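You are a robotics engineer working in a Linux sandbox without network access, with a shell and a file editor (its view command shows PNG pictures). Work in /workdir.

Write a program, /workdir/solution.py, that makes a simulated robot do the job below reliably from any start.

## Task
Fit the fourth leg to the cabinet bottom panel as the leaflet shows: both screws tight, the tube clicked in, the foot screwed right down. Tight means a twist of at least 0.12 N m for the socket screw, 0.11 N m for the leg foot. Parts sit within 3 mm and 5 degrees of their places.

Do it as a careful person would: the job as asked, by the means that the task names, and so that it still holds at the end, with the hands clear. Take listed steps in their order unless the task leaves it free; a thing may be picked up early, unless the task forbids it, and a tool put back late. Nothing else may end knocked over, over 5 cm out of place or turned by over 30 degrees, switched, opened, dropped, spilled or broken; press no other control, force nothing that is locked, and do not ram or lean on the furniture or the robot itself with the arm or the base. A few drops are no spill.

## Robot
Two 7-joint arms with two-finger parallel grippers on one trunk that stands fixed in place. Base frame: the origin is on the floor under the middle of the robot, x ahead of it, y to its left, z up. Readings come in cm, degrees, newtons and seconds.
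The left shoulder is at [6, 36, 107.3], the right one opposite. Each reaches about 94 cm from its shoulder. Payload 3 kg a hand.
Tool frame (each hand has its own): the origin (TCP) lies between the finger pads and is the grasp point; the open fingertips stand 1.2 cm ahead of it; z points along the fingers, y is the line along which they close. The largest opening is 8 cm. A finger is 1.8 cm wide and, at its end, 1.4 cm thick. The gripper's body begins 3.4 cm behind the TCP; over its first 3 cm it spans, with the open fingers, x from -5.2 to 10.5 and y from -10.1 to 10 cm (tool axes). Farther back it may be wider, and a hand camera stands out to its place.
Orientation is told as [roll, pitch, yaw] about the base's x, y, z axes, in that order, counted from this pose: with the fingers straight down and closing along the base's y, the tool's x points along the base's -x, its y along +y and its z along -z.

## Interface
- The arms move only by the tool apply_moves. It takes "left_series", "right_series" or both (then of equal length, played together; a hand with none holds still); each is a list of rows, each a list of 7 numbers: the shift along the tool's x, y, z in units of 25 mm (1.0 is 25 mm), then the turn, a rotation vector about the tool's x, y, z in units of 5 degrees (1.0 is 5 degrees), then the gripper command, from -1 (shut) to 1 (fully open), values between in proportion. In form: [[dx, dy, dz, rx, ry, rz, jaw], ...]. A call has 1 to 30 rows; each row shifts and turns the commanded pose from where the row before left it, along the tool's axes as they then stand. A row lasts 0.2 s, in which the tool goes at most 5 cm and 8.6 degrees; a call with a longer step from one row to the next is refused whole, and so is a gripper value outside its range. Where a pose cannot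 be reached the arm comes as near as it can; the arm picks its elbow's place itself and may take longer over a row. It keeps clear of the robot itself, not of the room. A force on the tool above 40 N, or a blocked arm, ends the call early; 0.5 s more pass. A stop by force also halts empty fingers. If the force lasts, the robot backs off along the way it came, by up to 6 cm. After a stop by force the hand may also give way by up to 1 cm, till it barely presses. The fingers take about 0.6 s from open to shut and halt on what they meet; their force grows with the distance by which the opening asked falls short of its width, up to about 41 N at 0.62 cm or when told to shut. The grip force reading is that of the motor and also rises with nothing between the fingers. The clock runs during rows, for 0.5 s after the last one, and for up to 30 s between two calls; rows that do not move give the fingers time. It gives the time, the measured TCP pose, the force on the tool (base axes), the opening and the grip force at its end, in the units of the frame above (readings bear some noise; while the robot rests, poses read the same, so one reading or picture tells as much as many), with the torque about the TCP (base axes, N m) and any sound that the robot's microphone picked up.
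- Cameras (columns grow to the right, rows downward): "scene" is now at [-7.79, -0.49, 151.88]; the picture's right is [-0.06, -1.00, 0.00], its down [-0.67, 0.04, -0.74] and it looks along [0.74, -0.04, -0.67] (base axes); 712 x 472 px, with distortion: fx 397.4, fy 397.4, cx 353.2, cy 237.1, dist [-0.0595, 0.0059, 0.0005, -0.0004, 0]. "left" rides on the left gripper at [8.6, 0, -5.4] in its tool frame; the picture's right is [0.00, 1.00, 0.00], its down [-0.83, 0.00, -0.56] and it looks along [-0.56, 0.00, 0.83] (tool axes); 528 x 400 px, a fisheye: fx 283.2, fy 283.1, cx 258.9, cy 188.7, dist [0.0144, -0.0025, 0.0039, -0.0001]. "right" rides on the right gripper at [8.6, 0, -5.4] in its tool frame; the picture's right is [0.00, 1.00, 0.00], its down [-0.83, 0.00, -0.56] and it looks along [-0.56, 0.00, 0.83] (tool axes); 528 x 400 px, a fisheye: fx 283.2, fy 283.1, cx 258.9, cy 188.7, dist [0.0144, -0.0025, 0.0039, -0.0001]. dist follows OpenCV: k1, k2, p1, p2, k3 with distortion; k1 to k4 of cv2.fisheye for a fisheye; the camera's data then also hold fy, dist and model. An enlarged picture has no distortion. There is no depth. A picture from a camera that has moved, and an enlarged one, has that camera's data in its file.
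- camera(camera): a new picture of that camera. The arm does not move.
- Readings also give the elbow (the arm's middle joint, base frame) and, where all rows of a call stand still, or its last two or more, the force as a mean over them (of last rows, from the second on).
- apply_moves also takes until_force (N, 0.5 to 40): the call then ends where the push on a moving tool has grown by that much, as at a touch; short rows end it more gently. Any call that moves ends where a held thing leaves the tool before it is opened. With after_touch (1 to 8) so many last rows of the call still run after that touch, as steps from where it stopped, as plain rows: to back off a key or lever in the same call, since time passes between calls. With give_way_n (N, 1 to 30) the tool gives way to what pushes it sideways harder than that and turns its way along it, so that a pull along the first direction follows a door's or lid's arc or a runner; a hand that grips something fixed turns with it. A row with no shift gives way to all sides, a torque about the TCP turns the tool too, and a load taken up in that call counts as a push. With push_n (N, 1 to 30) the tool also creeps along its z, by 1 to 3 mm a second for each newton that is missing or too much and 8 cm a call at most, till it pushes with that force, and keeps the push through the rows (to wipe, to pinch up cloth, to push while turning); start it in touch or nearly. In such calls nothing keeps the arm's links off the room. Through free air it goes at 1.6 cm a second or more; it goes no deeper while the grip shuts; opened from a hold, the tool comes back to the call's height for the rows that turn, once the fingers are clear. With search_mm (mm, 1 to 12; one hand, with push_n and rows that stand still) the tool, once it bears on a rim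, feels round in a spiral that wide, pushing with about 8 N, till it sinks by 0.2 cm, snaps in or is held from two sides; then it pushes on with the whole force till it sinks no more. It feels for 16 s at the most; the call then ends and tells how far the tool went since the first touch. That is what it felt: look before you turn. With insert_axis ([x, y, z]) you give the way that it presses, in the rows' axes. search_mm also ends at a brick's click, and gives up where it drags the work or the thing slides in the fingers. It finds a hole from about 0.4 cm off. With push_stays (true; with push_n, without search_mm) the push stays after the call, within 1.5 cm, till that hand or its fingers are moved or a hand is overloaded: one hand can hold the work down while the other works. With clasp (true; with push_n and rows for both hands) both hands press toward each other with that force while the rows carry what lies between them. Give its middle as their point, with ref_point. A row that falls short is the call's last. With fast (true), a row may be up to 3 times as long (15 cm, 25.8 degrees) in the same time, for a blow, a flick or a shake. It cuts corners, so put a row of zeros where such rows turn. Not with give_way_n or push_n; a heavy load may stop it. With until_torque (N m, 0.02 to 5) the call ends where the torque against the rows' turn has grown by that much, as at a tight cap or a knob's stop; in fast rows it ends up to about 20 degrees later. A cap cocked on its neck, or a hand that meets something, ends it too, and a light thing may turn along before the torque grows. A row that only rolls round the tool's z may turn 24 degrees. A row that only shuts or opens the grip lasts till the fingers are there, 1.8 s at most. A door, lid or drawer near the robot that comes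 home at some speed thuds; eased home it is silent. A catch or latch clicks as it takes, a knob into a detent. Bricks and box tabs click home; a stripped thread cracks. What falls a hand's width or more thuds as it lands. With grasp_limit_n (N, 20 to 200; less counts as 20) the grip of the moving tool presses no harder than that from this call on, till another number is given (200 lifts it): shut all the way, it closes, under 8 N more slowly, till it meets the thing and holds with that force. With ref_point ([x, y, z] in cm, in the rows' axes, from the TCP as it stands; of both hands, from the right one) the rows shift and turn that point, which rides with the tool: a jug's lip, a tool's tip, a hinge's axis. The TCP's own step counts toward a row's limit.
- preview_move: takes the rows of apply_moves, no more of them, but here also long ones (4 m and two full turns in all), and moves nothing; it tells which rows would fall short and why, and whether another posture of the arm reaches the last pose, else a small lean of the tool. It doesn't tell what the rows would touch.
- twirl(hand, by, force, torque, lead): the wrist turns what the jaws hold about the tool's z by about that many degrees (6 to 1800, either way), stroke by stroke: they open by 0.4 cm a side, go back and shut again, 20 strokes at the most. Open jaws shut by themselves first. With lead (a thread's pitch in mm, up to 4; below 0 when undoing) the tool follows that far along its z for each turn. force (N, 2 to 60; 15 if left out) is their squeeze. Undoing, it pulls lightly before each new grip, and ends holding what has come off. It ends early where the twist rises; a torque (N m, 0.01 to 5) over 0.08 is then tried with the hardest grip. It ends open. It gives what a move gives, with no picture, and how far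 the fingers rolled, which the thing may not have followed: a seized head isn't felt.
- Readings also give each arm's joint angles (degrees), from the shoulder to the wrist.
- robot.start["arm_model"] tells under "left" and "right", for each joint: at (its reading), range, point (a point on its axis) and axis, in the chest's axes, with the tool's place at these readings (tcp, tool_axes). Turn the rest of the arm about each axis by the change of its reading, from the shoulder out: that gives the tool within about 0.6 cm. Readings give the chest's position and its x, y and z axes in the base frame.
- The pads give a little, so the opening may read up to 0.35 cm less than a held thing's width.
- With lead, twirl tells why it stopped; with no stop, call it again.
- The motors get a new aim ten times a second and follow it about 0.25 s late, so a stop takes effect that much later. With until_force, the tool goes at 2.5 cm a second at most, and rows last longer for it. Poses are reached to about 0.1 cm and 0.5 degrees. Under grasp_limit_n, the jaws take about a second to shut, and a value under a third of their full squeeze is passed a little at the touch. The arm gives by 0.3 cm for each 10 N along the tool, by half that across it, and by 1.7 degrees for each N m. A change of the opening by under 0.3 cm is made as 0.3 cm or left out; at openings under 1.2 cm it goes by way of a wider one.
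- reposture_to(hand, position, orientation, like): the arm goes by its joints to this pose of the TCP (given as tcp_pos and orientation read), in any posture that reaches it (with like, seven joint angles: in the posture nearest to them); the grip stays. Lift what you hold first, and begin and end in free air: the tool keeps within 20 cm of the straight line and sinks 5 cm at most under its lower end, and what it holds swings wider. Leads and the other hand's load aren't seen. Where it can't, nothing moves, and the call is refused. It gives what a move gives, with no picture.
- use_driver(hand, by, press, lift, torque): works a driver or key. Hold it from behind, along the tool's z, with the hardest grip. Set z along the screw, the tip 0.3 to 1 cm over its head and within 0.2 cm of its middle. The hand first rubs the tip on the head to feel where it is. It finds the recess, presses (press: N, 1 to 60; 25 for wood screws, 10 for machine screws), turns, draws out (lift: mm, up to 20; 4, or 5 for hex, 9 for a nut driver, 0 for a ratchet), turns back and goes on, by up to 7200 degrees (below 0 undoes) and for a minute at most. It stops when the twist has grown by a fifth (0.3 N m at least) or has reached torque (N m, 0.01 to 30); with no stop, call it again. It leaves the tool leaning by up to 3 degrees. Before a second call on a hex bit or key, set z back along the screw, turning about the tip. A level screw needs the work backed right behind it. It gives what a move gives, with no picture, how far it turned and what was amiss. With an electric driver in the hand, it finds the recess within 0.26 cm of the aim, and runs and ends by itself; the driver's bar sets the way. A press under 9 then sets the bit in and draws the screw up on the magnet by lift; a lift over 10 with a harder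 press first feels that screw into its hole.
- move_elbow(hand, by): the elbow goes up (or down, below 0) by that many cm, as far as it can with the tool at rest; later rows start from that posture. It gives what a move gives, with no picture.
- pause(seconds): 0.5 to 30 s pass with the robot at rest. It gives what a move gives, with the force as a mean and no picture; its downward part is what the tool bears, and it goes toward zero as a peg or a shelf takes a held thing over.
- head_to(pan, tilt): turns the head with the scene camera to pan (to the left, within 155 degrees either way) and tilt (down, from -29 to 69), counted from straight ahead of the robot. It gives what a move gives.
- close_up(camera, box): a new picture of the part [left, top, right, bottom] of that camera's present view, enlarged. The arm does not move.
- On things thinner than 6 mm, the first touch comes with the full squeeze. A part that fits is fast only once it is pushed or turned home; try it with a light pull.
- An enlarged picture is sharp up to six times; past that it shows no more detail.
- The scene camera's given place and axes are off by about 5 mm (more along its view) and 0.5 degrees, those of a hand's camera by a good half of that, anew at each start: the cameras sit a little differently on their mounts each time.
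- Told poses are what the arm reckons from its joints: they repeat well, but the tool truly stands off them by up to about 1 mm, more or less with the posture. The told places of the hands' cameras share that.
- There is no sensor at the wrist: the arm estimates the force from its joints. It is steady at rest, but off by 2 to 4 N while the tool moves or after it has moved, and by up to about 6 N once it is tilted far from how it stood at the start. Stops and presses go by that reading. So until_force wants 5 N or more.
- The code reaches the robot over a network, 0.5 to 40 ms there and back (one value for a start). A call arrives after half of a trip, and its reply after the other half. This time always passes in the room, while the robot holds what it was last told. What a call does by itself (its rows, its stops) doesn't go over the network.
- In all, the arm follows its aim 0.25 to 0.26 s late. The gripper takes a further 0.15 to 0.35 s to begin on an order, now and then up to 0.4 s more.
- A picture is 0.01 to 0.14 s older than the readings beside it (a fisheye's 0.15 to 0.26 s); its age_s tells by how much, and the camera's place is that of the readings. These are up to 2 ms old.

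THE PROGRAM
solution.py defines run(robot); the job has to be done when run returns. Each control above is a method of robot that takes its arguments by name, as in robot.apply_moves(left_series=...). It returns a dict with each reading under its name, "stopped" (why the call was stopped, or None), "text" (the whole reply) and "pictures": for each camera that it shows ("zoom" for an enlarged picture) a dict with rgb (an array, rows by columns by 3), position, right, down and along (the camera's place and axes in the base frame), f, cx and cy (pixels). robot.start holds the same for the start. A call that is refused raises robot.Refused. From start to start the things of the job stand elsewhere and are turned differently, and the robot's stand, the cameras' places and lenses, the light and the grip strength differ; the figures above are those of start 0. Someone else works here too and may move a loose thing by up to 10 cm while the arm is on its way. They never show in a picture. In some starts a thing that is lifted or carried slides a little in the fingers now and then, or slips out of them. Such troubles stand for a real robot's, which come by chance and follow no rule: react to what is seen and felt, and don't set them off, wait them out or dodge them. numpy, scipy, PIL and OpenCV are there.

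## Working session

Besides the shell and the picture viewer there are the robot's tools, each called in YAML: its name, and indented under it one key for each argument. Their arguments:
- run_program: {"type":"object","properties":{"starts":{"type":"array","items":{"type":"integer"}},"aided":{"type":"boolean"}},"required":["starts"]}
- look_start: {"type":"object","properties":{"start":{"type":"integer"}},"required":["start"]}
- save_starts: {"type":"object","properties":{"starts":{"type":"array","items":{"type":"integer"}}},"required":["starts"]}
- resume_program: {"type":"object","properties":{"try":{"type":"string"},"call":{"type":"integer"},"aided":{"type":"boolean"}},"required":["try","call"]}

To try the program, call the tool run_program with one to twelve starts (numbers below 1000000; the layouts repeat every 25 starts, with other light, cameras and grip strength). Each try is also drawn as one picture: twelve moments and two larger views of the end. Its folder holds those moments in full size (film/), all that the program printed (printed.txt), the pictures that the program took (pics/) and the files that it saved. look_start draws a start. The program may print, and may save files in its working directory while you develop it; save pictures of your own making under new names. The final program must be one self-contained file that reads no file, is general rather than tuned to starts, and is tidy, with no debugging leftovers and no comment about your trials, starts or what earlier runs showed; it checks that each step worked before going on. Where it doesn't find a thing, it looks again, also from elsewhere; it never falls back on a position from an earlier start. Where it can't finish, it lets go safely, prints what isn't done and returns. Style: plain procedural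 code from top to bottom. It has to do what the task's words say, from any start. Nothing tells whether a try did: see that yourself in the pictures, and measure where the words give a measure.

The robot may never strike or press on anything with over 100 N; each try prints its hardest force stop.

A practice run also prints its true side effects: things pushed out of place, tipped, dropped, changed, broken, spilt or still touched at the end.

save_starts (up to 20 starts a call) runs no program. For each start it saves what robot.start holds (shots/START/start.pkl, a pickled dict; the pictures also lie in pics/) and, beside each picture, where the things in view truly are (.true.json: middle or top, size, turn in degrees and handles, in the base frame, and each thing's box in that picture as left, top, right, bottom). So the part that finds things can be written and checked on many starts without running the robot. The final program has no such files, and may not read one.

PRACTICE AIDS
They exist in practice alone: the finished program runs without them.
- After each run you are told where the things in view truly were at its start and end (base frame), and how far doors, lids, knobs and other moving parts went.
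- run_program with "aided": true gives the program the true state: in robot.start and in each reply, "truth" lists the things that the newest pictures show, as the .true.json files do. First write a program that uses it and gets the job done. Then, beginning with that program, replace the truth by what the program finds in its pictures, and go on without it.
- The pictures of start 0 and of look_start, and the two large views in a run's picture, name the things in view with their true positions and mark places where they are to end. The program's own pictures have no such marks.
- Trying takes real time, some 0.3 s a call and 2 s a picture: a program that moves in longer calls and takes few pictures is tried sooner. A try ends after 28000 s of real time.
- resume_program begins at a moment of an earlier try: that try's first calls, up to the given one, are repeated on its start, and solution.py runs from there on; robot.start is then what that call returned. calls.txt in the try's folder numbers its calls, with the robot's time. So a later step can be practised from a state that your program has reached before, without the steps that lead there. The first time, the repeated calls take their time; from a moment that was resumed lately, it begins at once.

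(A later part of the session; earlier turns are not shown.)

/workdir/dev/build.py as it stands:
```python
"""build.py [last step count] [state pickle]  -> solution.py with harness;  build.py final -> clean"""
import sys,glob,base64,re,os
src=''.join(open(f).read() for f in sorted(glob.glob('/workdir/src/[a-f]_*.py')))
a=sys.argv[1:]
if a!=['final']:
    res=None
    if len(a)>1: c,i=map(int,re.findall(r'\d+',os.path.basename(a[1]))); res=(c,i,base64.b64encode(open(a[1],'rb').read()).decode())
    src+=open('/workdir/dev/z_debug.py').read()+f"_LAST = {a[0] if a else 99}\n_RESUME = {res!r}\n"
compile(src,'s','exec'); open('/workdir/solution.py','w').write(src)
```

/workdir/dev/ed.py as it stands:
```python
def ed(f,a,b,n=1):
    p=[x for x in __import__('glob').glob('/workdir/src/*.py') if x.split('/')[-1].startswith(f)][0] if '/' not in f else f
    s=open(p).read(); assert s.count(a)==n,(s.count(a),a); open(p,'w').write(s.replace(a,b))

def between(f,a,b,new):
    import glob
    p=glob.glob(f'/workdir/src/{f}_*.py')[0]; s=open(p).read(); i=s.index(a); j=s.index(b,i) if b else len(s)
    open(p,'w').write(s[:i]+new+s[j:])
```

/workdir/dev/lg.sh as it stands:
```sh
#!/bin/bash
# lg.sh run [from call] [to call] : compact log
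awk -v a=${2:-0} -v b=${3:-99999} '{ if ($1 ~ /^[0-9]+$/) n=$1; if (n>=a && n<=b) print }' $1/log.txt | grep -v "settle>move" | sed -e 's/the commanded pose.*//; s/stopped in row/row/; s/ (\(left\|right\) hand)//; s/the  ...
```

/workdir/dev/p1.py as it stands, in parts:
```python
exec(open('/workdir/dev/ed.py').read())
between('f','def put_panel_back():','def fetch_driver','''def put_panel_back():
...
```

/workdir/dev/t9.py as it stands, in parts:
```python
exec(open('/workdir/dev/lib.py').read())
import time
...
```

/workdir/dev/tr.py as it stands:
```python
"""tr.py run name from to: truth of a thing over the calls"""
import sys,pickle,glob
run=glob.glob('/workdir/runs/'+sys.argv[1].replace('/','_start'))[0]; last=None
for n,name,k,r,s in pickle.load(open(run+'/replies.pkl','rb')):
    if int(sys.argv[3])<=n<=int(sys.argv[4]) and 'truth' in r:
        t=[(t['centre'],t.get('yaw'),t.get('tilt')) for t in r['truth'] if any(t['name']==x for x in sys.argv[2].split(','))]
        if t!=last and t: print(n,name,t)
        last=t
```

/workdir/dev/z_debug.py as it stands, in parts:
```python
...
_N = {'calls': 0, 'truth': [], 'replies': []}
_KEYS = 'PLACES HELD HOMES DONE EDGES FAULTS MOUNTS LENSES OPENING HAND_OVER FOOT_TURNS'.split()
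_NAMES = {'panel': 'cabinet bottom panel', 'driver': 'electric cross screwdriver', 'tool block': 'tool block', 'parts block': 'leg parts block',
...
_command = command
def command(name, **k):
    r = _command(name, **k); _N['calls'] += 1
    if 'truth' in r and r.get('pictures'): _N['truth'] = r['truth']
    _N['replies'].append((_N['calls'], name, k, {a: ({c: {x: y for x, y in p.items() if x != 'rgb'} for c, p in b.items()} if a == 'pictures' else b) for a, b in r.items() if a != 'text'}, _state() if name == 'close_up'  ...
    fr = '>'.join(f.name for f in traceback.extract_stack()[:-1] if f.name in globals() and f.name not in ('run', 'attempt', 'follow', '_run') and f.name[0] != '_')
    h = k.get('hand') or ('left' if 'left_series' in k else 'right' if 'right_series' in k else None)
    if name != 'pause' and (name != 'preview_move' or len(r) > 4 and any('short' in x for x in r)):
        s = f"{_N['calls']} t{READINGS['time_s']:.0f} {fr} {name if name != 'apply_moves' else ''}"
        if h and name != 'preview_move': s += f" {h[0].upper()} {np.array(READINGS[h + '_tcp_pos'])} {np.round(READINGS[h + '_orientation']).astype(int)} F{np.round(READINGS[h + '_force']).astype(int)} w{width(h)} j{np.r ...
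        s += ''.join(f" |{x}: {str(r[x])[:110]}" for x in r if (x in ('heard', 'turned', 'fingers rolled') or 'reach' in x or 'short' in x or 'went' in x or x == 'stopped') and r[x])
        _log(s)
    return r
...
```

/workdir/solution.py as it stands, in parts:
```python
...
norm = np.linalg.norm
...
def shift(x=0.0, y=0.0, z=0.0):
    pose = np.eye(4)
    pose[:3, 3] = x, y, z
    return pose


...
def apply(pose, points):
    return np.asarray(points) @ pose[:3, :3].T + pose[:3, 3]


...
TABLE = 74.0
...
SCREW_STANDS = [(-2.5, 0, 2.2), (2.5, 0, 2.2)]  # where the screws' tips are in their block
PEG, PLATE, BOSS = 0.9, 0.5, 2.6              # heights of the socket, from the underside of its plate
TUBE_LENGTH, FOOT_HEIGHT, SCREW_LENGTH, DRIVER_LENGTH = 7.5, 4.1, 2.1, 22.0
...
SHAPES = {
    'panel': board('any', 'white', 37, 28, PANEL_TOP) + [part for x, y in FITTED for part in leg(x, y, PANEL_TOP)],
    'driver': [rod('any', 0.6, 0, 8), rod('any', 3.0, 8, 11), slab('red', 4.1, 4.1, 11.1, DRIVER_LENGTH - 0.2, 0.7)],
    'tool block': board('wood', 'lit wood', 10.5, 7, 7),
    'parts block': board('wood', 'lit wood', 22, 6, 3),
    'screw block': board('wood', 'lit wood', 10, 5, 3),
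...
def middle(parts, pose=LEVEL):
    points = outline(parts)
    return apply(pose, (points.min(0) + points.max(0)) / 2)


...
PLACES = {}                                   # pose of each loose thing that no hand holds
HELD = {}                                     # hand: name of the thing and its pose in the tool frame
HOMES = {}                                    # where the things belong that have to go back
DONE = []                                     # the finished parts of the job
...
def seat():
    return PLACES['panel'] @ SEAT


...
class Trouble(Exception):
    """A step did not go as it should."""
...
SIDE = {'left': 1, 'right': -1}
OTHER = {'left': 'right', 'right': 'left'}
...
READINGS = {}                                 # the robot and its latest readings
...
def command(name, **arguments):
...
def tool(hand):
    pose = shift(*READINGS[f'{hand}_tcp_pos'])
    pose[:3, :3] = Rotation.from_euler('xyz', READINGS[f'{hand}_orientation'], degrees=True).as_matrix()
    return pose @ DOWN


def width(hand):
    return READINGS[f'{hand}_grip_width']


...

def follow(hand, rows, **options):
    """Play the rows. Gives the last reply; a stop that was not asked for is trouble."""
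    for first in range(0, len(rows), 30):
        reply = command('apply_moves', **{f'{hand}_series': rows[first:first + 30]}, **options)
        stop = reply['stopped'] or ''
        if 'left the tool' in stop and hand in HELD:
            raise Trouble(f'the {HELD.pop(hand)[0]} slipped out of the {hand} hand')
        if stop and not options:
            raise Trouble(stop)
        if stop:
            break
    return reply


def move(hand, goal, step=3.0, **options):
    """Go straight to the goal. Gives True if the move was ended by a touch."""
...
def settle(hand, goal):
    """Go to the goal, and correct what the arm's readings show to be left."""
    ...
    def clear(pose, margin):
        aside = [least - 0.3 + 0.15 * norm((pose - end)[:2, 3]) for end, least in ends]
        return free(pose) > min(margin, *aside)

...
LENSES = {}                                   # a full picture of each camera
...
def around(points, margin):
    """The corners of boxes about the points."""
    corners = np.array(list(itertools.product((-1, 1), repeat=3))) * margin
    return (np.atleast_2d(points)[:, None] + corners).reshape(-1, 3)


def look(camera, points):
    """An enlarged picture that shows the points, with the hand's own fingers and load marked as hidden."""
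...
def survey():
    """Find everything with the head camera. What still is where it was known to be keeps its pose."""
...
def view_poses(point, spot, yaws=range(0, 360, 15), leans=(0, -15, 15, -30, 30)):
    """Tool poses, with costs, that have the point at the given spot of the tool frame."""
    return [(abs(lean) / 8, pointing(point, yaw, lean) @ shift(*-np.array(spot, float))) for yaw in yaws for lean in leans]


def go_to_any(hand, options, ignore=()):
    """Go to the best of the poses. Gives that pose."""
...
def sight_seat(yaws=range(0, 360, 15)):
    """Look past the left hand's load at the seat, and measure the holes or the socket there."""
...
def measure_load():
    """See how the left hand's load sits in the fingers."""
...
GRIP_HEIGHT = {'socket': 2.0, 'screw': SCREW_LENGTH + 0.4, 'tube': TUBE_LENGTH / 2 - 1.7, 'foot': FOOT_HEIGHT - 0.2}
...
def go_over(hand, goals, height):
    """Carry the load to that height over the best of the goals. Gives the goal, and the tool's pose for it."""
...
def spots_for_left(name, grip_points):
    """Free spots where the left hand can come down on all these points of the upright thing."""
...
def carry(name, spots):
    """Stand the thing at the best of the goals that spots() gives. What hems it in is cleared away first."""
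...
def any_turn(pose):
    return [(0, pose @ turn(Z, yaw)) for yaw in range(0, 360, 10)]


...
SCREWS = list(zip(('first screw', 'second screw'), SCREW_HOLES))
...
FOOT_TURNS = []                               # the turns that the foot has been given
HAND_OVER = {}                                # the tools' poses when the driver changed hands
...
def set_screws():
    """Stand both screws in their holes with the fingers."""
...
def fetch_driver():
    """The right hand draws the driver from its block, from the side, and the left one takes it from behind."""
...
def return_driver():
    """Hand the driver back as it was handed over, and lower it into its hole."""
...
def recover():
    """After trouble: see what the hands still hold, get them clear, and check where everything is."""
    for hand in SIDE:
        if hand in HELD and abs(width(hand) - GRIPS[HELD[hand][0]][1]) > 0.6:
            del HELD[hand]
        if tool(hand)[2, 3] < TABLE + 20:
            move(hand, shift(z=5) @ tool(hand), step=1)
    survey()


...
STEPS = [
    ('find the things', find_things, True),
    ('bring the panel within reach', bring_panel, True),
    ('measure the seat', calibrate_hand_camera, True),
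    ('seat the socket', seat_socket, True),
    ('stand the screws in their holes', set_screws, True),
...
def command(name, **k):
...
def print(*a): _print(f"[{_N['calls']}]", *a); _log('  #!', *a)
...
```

```bash
cd /workdir && python3 dev/build.py 5 runs/031_start112/state_53_4.pkl && cat >> solution.py <<'EOF'
def _scr(tag, r=None):
    r = r or {}
    t = command('pause', seconds=0.5).get('truth', [])
    print(tag, {k: v for k, v in r.items() if k in ('stopped', 'turned', 'heard', 'time_s')}, 'tip', (tool('left') @ HELD['left'][1])[:3, 3], [(x['centre'], x.get('tilt'), x.get('yaw')) for x in t if x['name'] == 'socket screw'])
    return [x for x in t if x['name'] == 'socket screw']
def _exp():
    carry('screw block', lambda: spots_for_left('screw block', [np.add(s, z * Z) for s in SCREW_STANDS for z in (2.5, 24)]))
    fetch_driver()
    for (screw, hole), stand, args in zip(SCREWS, SCREW_STANDS, (dict(by=3600, press=5, lift=15), dict(by=720, press=7, lift=20))):
        measure_load()
        p = apply(PLACES['screw block'], stand)
        go_over('left', any_turn(shift(*p) @ shift(z=SCREW_LENGTH + 0.6)), 2)
        command('camera', camera='left')
        t = min(_scr('before'), key=lambda x: norm(x['centre'] - p)); print(t)
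        head = shift(*t['centre']) @ shift(z=SCREW_LENGTH / 2)
        _, pose = go_over('left', any_turn(shift(z=0.55) @ head), 1)
        settle('left', pose); _scr('over')
        r = command('use_driver', hand='left', **args); _scr('magnet', r)
        command('camera', camera='left')
        move('left', shift(z=3) @ tool('left'), step=1); _scr('up')
        if r['stopped'] and 'nothing' in r['stopped']: continue
        _, pose = go_over('left', any_turn(seat() @ shift(*hole) @ shift(z=PLATE + SCREW_LENGTH + 0.1)), 3)
        settle('left', pose); command('camera', camera='left'); _scr('over2')
        r = command('use_driver', hand='left', by=3600, press=15, lift=15); _scr('drive', r)
        move('left', shift(z=4) @ tool('left'), step=1); _scr('end')
STEPS[4] = (STEPS[4][0], _exp, True)
EOF
```

```text
(no output)
```

resume_program:
  try: "031_start112"
  call: 53
  aided: true

```text
start 112: the program ran to its end; ended at 481 s after 107 calls; force stops 0; side effects: lg rack power is still touched; picture: runs/033_start112/film.png
truly, at the start (base frame, cm): cabinet bottom panel middle [83.4, 22.9, 80.1], turned -99.0 degrees; leg socket middle [64.2, -12.8, 77.8], turned -102.0 degrees; socket screw middle [78.2, -3.7, 77.2], turned 77.0 degrees; socket screw middle [77.0, -8.6, 77.2], turned 77.0 degrees; leg tube middle [79.5, -18.9, 75.7], turned 38.0 degrees; leg foot middle [75.4, -27.3, 76.0], turned -168.0 degrees; leg parts block middle [62.9, -18.6, 75.5], turned -102.0 degrees; electric cross screwdriver middle [89.4, -14.0, 89.9], turned -90.0 degrees; cross screwdriver middle [60.8, 31.8, 75.5], turned -80.0 degrees; way bar (green end pushed in: it drives in; red: o middle [88.9, -14.0, 84.8], slid to 0.5 (shut -0.5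, open 0.5); screw block middle [77.6, -6.1, 75.5], turned -103.0 degrees; electric cross screwdriver shaft middle [89.5, -14.0, 79.5], turned to 0.0 degrees (shut 0.0, open 360.0); tool block middle [89.5, -14.0, 77.5], turned -90.0 degrees
truly, at the end (base frame, cm): cabinet bottom panel middle [83.2, 23.4, 80.1], turned -100.0 degrees; leg socket middle [72.2, 13.2, 76.7], turned -100.0 degrees; leg tube middle [79.5, -18.9, 75.7], turned 38.0 degrees; leg foot middle [75.4, -27.3, 76.0], turned -168.0 degrees; electric cross screwdriver middle [40.0, 55.0, 99.4], turned -20.0 degrees; way bar (green end pushed in: it drives in; red: o middle [40.1, 55.0, 94.4], slid to 0.5 (shut -0.5, open 0.5); electric cross screwdriver shaft middle [40.5, 55.9, 89.1], turned to -9285.8 degrees (shut 0.0, open 360.0); cross screwdriver middle [60.8, 31.8, 75.5], turned -80.0 degrees
truly, parts that move: way bar (green end pushed in: it drives in; red: o slides from -5 (shut) to 5 (open) mm: 5 at the start, 5 to 5 on the way, 5 at the end; electric cross screwdriver shaft turns from 0 (shut) to 360 (open) degrees: 0 at the start, -9285.8 to 0 on the way, -9285.8 at the end
[110] before {} tip [59.56  4.77 80.77] [([60.7, 9.3, 77.2], 0, 78.0), ([59.7, 4.4, 77.2], 0, 79.0)]
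[110] {'name': 'socket screw', 'centre': [59.7, 4.4, 77.2], 'size': [1.1, 1.1, 2.1], 'yaw': 79.0, 'tilt': 0, 'foot_top_z': [76.2, 78.3]}
[114] over {} tip [59.61  4.41 78.85] [([60.7, 9.3, 77.2], 0, 78.0), ([59.7, 4.4, 77.2], 0, 79.0)]
[116] magnet {'stopped': 'the bit has found no recess', 'time_s': 227.4, 'turned': 0.0} tip [59.78  3.99 78.35] [([60.7, 9.3, 77.2], 0, 78.0), ([59.7, 4.3, 77.3], 14, 16.0)]
[119] up {} tip [59.78  3.95 81.36] [([60.7, 9.3, 77.2], 0, 78.0), ([59.7, 4.3, 77.3], 14, 16.0)]
[126] over2 {} tip [73.34 15.71 78.53] [([60.7, 9.3, 77.2], 0, 78.0), ([59.7, 4.3, 77.3], 14, 16.0)]
[128] drive {'stopped': 'the bit has found no recess', 'time_s': 313.6, 'turned': 0.0} tip [73.6  15.62 74.48] [([60.7, 9.3, 77.2], 0, 78.0), ([59.7, 4.3, 77.3], 14, 16.0)]
[130] end {} tip [73.45 15.61 78.55] [([60.7, 9.3, 77.2], 0, 78.0), ([59.7, 4.3, 77.3], 14, 16.0)]
[138] before {} tip [60.6   9.54 81.01] [([60.7, 9.3, 77.2], 0, 78.0), ([59.7, 4.3, 77.3], 14, 16.0)]
[138] {'name': 'socket screw', 'centre': [60.7, 9.3, 77.2], 'size': [1.1, 1.1, 2.1], 'yaw': 78.0, 'tilt': 0, 'foot_top_z': [76.2, 78.3]}
[144] over {} tip [60.72  9.39 78.85] [([60.7, 9.3, 77.2], 0, 78.0), ([59.7, 4.3, 77.3], 14, 16.0)]
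[146] magnet {'stopped': 'the bit has found no recess', 'time_s': 421.8, 'turned': 0.0} tip [60.87  9.08 78.18] [([60.7, 9.3, 77.3], 5, 29.0), ([59.8, 4.3, 77.3], 15, 16.0)]
[149] up {} tip [60.89  9.07 81.14] [([60.8, 9.3, 77.2], 0, 29.0), ([59.8, 4.3, 77.3], 15, 16.0)]
[154] over2 {} tip [72.33  9.1  78.66] [([60.8, 9.3, 77.2], 0, 29.0), ([59.8, 4.3, 77.3], 15, 16.0)]
[156] drive {'stopped': 'the bit has left its recess', 'time_s': 473.5, 'turned': 0.0} tip [72.77  9.07 76.57] [([60.8, 9.3, 77.2], 0, 29.0), ([59.8, 4.3, 77.3], 15, 16.0)]
[158] end {} tip [72.77  9.09 80.51] [([60.8, 9.3, 77.2], 0, 29.0), ([59.8, 4.3, 77.3], 15, 16.0)]
[160] The leg is fitted.
```

```bash
cd /workdir && cat dev/lib.py dev/zs.py; python3 dev/zs.py 031/115 2 700 84 103 && python3 dev/tr.py 031/116 "leg socket" 80 165
```

```text
import glob,pickle,sys
exec(''.join(open(f).read() for f in sorted(glob.glob('/workdir/src/[a-f]_*.py'))))
np.set_printoptions(precision=2, suppress=True, linewidth=200)
import re,json,os
def restore(b):
    s=pickle.loads(b)
    for k in 'PLACES HELD HOMES DONE EDGES FAULTS MOUNTS LENSES OPENING HAND_OVER'.split():
        o=globals()[k]; o.clear(); o.extend(s[k]) if isinstance(o,list) else o.update(s[k])
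    for l in LENSES.values(): l['rgb']=np.zeros(l['rgb'],np.uint8)
    SHAPES['panel']=(SHAPES['panel'][:14]+leg(*SEAT[:3,3]))[:s['panel']]; READINGS.update(s['READINGS'])
_cache={}
def shots(run):
    """call number -> (function chain, args, reply with rgb loader, state)"""
    run=run if run.startswith('/') else glob.glob('/workdir/runs/'+run.replace('/','_start'))[0]
    if run not in _cache:
        R=[x for x in pickle.load(open(run+'/replies.pkl','rb')) if x[4]]
        chain={int(l.split()[0]):l.split()[2] for l in open(run+'/log.txt') if re.match(r'\d+ t.* close_up',l)}
        files=sorted(glob.glob(run+'/pics/*_zoom.png'),key=lambda f:int(f.split('/')[-1].split('_')[0]))[-len(R):]
        _cache[run]={n:(chain[n],k,r,s,f) for (n,_,k,r,s),f in zip(R,files)}
    return _cache[run]
def replay(run,call):
    """restore the state at this close_up and make command() serve its picture"""
    global command
    chain,k,r,s,f=shots(run)[call]; restore(s)
    pic=dict(r['pictures']['zoom'],rgb=cv2.imread(f)[...,::-1].copy())
    def command(name,**a): return {'pictures':{'zoom':pic},'stopped':None}
    return k['camera'],pic,r.get('truth',[])
def draw(pic,view,parts,pose,col=(0,255,0),im=None,gain=1):
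    im=np.clip(pic['rgb'][...,::-1]*float(gain),0,255).astype(np.uint8) if im is None else im
    for p in parts:
        h=cv2.convexHull(np.round(project(view,apply(pose,p['outline']))*16).astype(np.int32)); cv2.polylines(im,[h],True,col,1,cv2.LINE_AA,4)
    return im
def sheet(ims,cols=4,w=380,out='/workdir/my/a.png'):
    t=[]
    for im in ims:
        s=w/max(im.shape[:2]); im=cv2.resize(im,None,fx=s,fy=s,interpolation=cv2.INTER_AREA); c=np.zeros((w,w,3),np.uint8); c[:im.shape[0],:im.shape[1]]=im[:w,:w]; t.append(c)
    while len(t)%cols: t.append(t[0]*0)
    cv2.imwrite(out,np.vstack([np.hstack(t[i:i+cols]) for i in range(0,len(t),cols)]))
def label(im,s): cv2.putText(im,str(s),(4,22),0,.7,(0,255,255),2); return im
"""zs.py run cols width call... -> contact sheet (my/a.png) of the zoom pictures at these harness call numbers (all if none)"""
import sys,glob,pickle,cv2,numpy as np,re
run=sys.argv[1]; cols,w=int(sys.argv[2]),int(sys.argv[3]); want=list(map(int,sys.argv[4:]))
calls=[int(l.split()[0]) for l in open(run+'/log.txt') if re.match(r'\d+ t.* close_up',l)]
files=sorted(glob.glob(run+'/pics/*_zoom.png'),key=lambda f:int(f.split('/')[-1].split('_')[0]))[-len(calls):]
ims=[]
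for c,f in zip(calls,files):
    if want and c not in want: continue
    im=cv2.imread(f); s=w/max(im.shape[:2]); im=cv2.resize(im,None,fx=s,fy=s,interpolation=cv2.INTER_AREA)
    t=np.zeros((w,w,3),np.uint8); t[:im.shape[0],:im.shape[1]]=im[:w,:w]; cv2.putText(t,str(c),(4,16),0,.55,(0,255,255),1); ims.append(t)
while len(ims)%cols: ims.append(ims[0]*0)
cv2.imwrite('/workdir/my/a.png',np.vstack([np.hstack(ims[i:i+cols]) for i in range(0,len(ims),cols)]))Traceback (most recent call last):
  File "/workdir/dev/zs.py", line 4, in <module>
    calls=[int(l.split()[0]) for l in open(run+'/log.txt') if re.match(r'\d+ t.* close_up',l)]
                                      ~~~~^^^^^^^^^^^^^^^^
FileNotFoundError: [Errno 2] No such file or directory: '031/115/log.txt'
```

```bash
cd /workdir && python3 dev/zs.py runs/031_start115 2 700 84 103 && python3 dev/tr.py 031/116 "leg socket" 80 165
```

```text
80 preview_move [([64.8, -12.1, 77.8], -100.0, 0)]
84 apply_moves [([64.8, -12.1, 77.9], -100.0, 0)]
85 apply_moves [([64.8, -12.1, 81.8], -100.0, 0)]
87 apply_moves [([77.0, 42.2, 77.6], -76.0, 0)]
```

View /workdir/my/a.png

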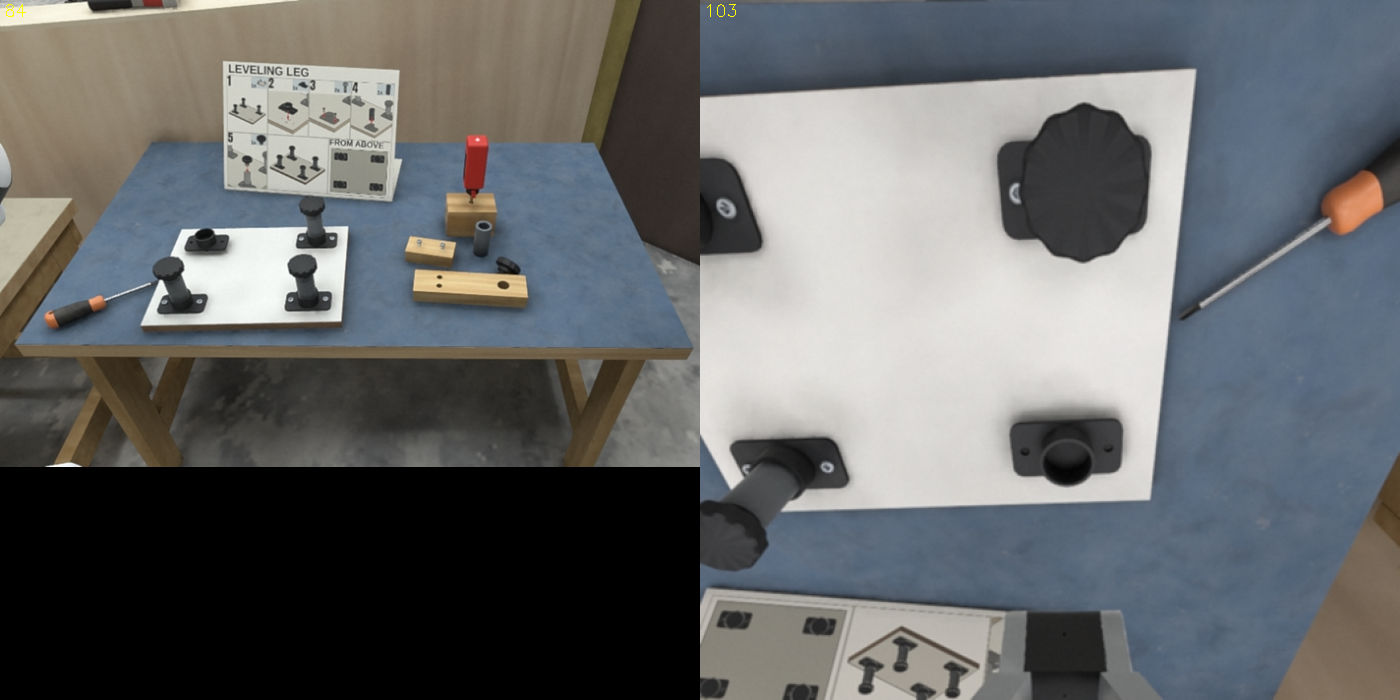

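```bash
cd /workdir && ls runs/031_start116/state* && python3 dev/build.py 4 $(ls runs/031_start116/state_*_3.pkl) && cat >> solution.py <<'EOF'
def _exp():
    for i in range(4):
        try:
            fetch_driver(); sight_seat(); measure_load(); return_driver(); print('cycle', i, READINGS['time_s'])
        except Trouble as t:
            print('T', t); HELD.clear(); survey(); return
STEPS[3] = (STEPS[3][0], _exp, True)
EOF
ls runs/031_start116/state_*_3.pkl
```

```text
runs/031_start116/state_11_1.pkl
runs/031_start116/state_161_11.pkl
runs/031_start116/state_161_12.pkl
runs/031_start116/state_161_5.pkl
runs/031_start116/state_161_7.pkl
runs/031_start116/state_174_13.pkl
runs/031_start116/state_2_0.pkl
runs/031_start116/state_59_2.pkl
runs/031_start116/state_75_3.pkl
runs/031_start116/state_75_3.pkl
```

resume_program:
  try: "031_start116"
  call: 75
  aided: true

```text
start 116: the program ran to its end; ended at 387 s after 204 calls; force stops 0; side effects: none; picture: runs/034_start116/film.png
truly, at the start (base frame, cm): cabinet bottom panel middle [84.4, 19.3, 80.1], turned 99.0 degrees; leg socket middle [64.8, -12.1, 77.8], turned -100.0 degrees; socket screw middle [80.6, -7.3, 77.2], turned 116.0 degrees; socket screw middle [82.8, -11.8, 77.2], turned 116.0 degrees; leg tube middle [80.5, -41.6, 75.7], turned 145.0 degrees; leg foot middle [69.4, -42.4, 76.0], turned 93.0 degrees; leg parts block middle [63.8, -18.1, 75.5], turned -100.0 degrees; electric cross screwdriver middle [89.4, -24.0, 89.9], turned -90.0 degrees; cross screwdriver middle [61.8, 9.4, 75.5], turned -91.0 degrees; way bar (green end pushed in: it drives in; red: o middle [88.9, -24.0, 84.8], slid to 0.5 (shut -0.5, open 0.5); screw block middle [81.7, -9.6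, 75.5], turned -64.0 degrees; electric cross screwdriver shaft middle [89.5, -24.0, 79.5], turned to 0.0 degrees (shut 0.0, open 360.0); tool block middle [89.5, -24.0, 77.5], turned -90.0 degrees
truly, at the end (base frame, cm): cabinet bottom panel middle [74.6, 31.6, 80.1], turned 100.0 degrees; leg socket middle [64.8, -12.1, 77.8], turned -100.0 degrees; socket screw middle [80.6, -7.3, 77.2], turned 116.0 degrees; socket screw middle [82.8, -11.8, 77.2], turned 116.0 degrees; leg tube middle [80.5, -41.6, 75.7], turned 145.0 degrees; leg foot middle [69.4, -42.4, 76.0], turned 93.0 degrees
truly, parts that move: way bar (green end pushed in: it drives in; red: o slides from -5 (shut) to 5 (open) mm: 5 at the start, 5 to 5 on the way, 5 at the end; electric cross screwdriver shaft turns from 0 (shut) to 360 (open) degrees: 0 at the start, -129.9 to 0 on the way, -129.9 at the end
[147] cycle 0 199.3
[217] cycle 1 301.2
[275] T the driver slipped out of the right hand
[279] The leg is fitted.
```

```bash
cd /workdir && W=200 dev/lg.sh runs/034_start116 262 280 | grep -v "# seen"; python3 dev/tr.py 034/116 "electric cross screwdriver" 262 280;  grep "# load" runs/034_start116/log.txt; python3 dev/zs.py runs/034_start116 1 700 278 279 280
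```

```text
263 t358 hand_over>go>travel L [ 69.68 10.51 107.99] [ 0 0 -145] F[ 0 0 -1] w4.32 j[ 50 -26 76 -109]
266 t363 hand_over>go>travel R [ 63.81 6.41 106.46] [ 0 -62 35] F[ 0 2 -1] w7.99 j[ -45 135 7 -116]
268 t368 hand_over>grip>move R [ 68.97 10.09 103.08] [ 0 -62 35] F[-1 0 0] w7.99 j[-56 125 16 -89]
269 t370 hand_over>grip>set_opening R [ 68.98 10.01 103.05] [ 0 -62 35] F[ 2 -2 0] w4.28 j[-56 125 16 -89]
270 t372 hand_over>release>set_opening L [ 69.8 10.57 108.27] [ 0 0 -145] F[ 1 0 -1] w7.99 j[ 50 -26 77 -109]
271 t373 hand_over>release>move L [ 69.9 10.61 115.29] [ 0 0 -145] F[ 1 0 -2] w7.99 j[ 50 -24 86 -111]
273 t377 park>go>travel L [ 39.95 54.86 103.94] [ 0 0 -110] F[ 0 0 -1] w7.99 j[ 25 14 57 -150]
275 t378 return_driver>go>travel R [ 78.07 -5.65 100.91] [ 0 -62 19] F[1 2 0] w0.58 j[-58 127 15 -85] |stopped: row 5: the held thing left the tool; 
 #! T the driver slipped out of the right hand
277 t382 park>go>travel R [ 40.04 -54.97 103.93] [ 0 0 19] F[ 1 1 -1] w0.0 j[-134 29 62 -72]
278 t387 survey>park reposture_to R [ 40.07 -54.98 103.91] [ 0 0 19] F[1 0 1] w0.0 j[ 0 0 56 -48]
279 t387 survey>look close_up
 #! The leg is fitted.
262 preview_move [([75.5, 31.8, 93.2], -56.0, 2)]
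263 apply_moves [([69.7, 10.6, 103.5], -51.0, 2)]
264 apply_moves [([69.8, 10.6, 103.8], -51.0, 2)]
270 apply_moves [([69.8, 10.7, 103.7], -52.0, 2)]
271 apply_moves [([69.8, 10.7, 103.7], -52.0, 3)]
275 apply_moves [([84.5, 12.1, 77.3], -43.0, 79)]
  # load [-0.35  0.06 19.8 ] [ 0.01 -0.   -1.  ] driver err [ 0.18  0.11 -4.45] tilt 1.0/0 yaw 89.9
  # load [-0.35  0.06 19.8 ] [ 0.01 -0.   -1.  ] driver err [ 0.24  0.09 -4.41] tilt 0.8/0 yaw -90.0
  # load [-0.37  0.04 19.8 ] [ 0.01 -0.   -1.  ] driver err [ 0.16  0.11 -4.41] tilt 0.8/0 yaw -90.0
  # load [-0.26  0.08 19.8 ] [ 0.01 -0.   -1.  ] driver err [-0.06 -0.06 -4.4 ] tilt 0.6/1 yaw 81.8
  # load [-0.22  0.12 19.8 ] [ 0.01 -0.   -1.  ] driver err [-0.12 -0.12 -4.43] tilt 0.5/1 yaw 81.1
  # load [-0.2  0.1 19.8] [ 0.01 -0.   -1.  ] driver err [-0.12 -0.08 -4.44] tilt 0.5/1 yaw 81.1
  # load [-0.39 -0.3  19.8 ] [ 0.01  0.01 -1.  ] driver err [-0.3  -0.01 -4.43] tilt 1.1/2 yaw 86.2
  # load [-0.33 -0.32 19.8 ] [ 0.01  0.01 -1.  ] driver err [-0.28 -0.05 -4.39] tilt 1.1/2 yaw 85.9
  # load [-0.3  -0.34 19.8 ] [ 0.01  0.01 -1.  ] driver err [-0.26 -0.04 -4.4 ] tilt 1.1/2 yaw 85.9
```

View /workdir/runs/034_start116/film.png

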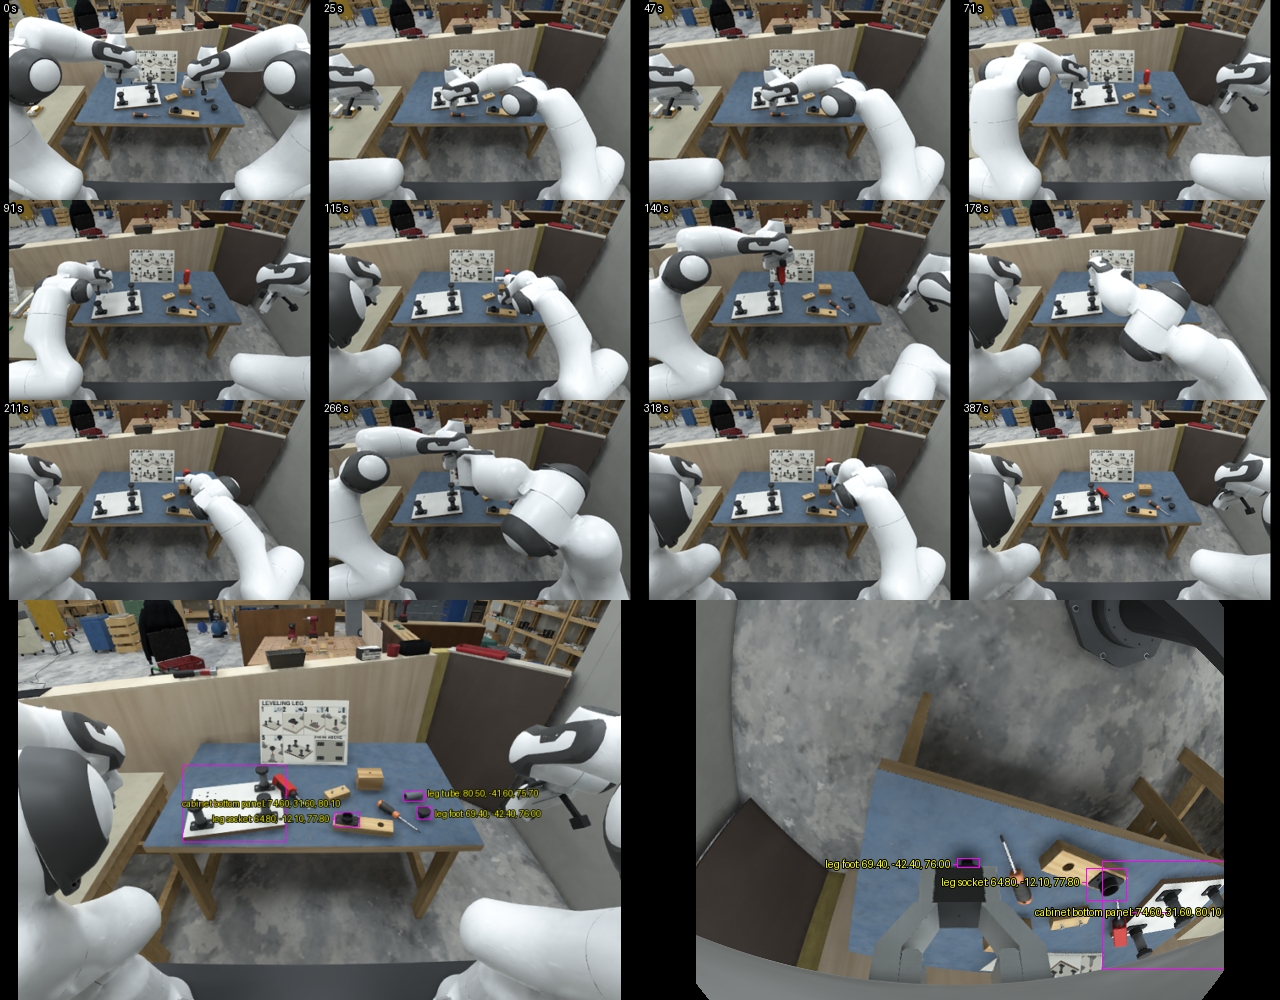

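```bash
cd /workdir && python3 - <<'EOF'
exec(open('/workdir/dev/ed.py').read())
s=open('/workdir/dev/z_debug.py').read()
s=s.replace("""def command(name, **k):
    r = _command(name, **k); _N['calls'] += 1
""","""_DROPS = {}; _RNG = []; _PLAN = {}; _DROP_P = [1.0]
def _inject(k):
    h = 'left' if 'left_series' in k else 'right'
    rows = k[h + '_series']
    if not _RNG: _RNG.append(np.random.default_rng(int(abs(LENSES['scene']['f']) * 1000) + _N['calls']))
    for x in SIDE:
        if x not in HELD: _PLAN.pop(x, None)
    if h not in HELD or len(k) > 1 or not _DROPS.get(HELD[h][0]) or OTHER[h] in HELD: return None
    if h not in _PLAN: _PLAN[h] = _RNG[0].integers(3, 36 if h == 'left' and HELD[h][0] in GRIP_HEIGHT else 16) if _RNG[0].random() < _DROP_P[0] else 1e9
    if len(rows) < 3 or _PLAN[h] >= len(rows): _PLAN[h] -= len(rows); return None
    n = int(max(_PLAN.pop(h), 0)); _DROPS[HELD[h][0]] -= 1
    jaw = min(width(h) + 0.6, 8) / 4 - 1
    still = [0, 0, 0, 0, 0, 0]
    rows = rows[:max(n - 1, 0)] + [r[:6] + [jaw] for r in (rows + [still] * 3)[max(n - 1, 0):n + 3]] + [still + [jaw], still + [-1]]
    return {h + '_series': rows[-30:]}
def command(name, **k):
    k2 = _inject(k) if name == 'apply_moves' else None
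    r = _command(name, **(k2 or k)); _N['calls'] += 1
    if k2: r['stopped'] = 'INJECTED: the held thing left the tool'
""")
s=s.replace("HAND_OVER FOOT_TURNS'","HAND_OVER FOOT_TURNS FALLEN'").replace("else o.update(s[k])","else o.update(s.get(k, {}))")
open('/workdir/dev/z_debug.py','w').write(s)
s=open('/workdir/dev/lib.py').read()
s=s.replace("OPENING HAND_OVER'","OPENING HAND_OVER FALLEN'").replace("o.extend(s[k]) if isinstance(o,list) else o.update(s[k])","o.extend(s.get(k,[])) if isinstance(o,list) else o.update(s.get(k,{}))")
open('/workdir/dev/lib.py','w').write(s)
ed('b', "HOMES = {} ", "FALLEN = {}                                   # where each thing last was that slipped out of a hand\nHOMES = {} ")
ed('c', """            raise Trouble(f'the {HELD.pop(hand)[0]} slipped out of the {hand} hand')
""", """            raise Trouble(f'the {lose(hand)} slipped out of the {hand} hand')
""")
ed('c', "def follow(hand, rows, **options):", '''def lose(hand):
    """Note that the hand's load has fallen. Gives its name."""
    name, in_hand = HELD.pop(hand)
    FALLEN[name] = middle(SHAPES[name], tool(hand) @ in_hand)
    return name


def follow(hand, rows, **options):''')
ed('f', """> 0.6:
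            del HELD[hand]
""", """> 0.6:
            lose(hand)
""")
EOF
python3 dev/build.py 5 && cat >> solution.py <<'EOF'
def _exp():
    _DROPS['screw'] = 2
    for i in range(2):
        try: set_screws()
        except Trouble as t:
            print('T', t)
            if 'screw' not in FALLEN: continue
            spot = FALLEN['screw'] * [1, 1, 0] + TABLE * Z
            recover()
            look('scene', around(spot, [14, 14, 0]))
            go_to_any('left', view_poses(spot, (-4, 0, 20), leans=(0, 15))); look('left', around(spot, [14, 14, 0]))
            ts = [t for t in _N['truth'] if t['name'] == 'socket screw']
            print(spot, [(t['centre'], t['tilt'], t['yaw']) for t in ts])
            ts = [t for t in ts if t['tilt'] > 40]
            if ts:
                c = np.array(min(ts, key=lambda t: norm(t['centre'] - spot))['centre'])
                go_to_any('left', view_poses(c, (0, 0, 11), leans=(-45, -30, 0))); look('left', around(c, [4, 4, 0]))
STEPS[4] = (STEPS[4][0], _exp, True)
EOF
```

```text
(no output)
```

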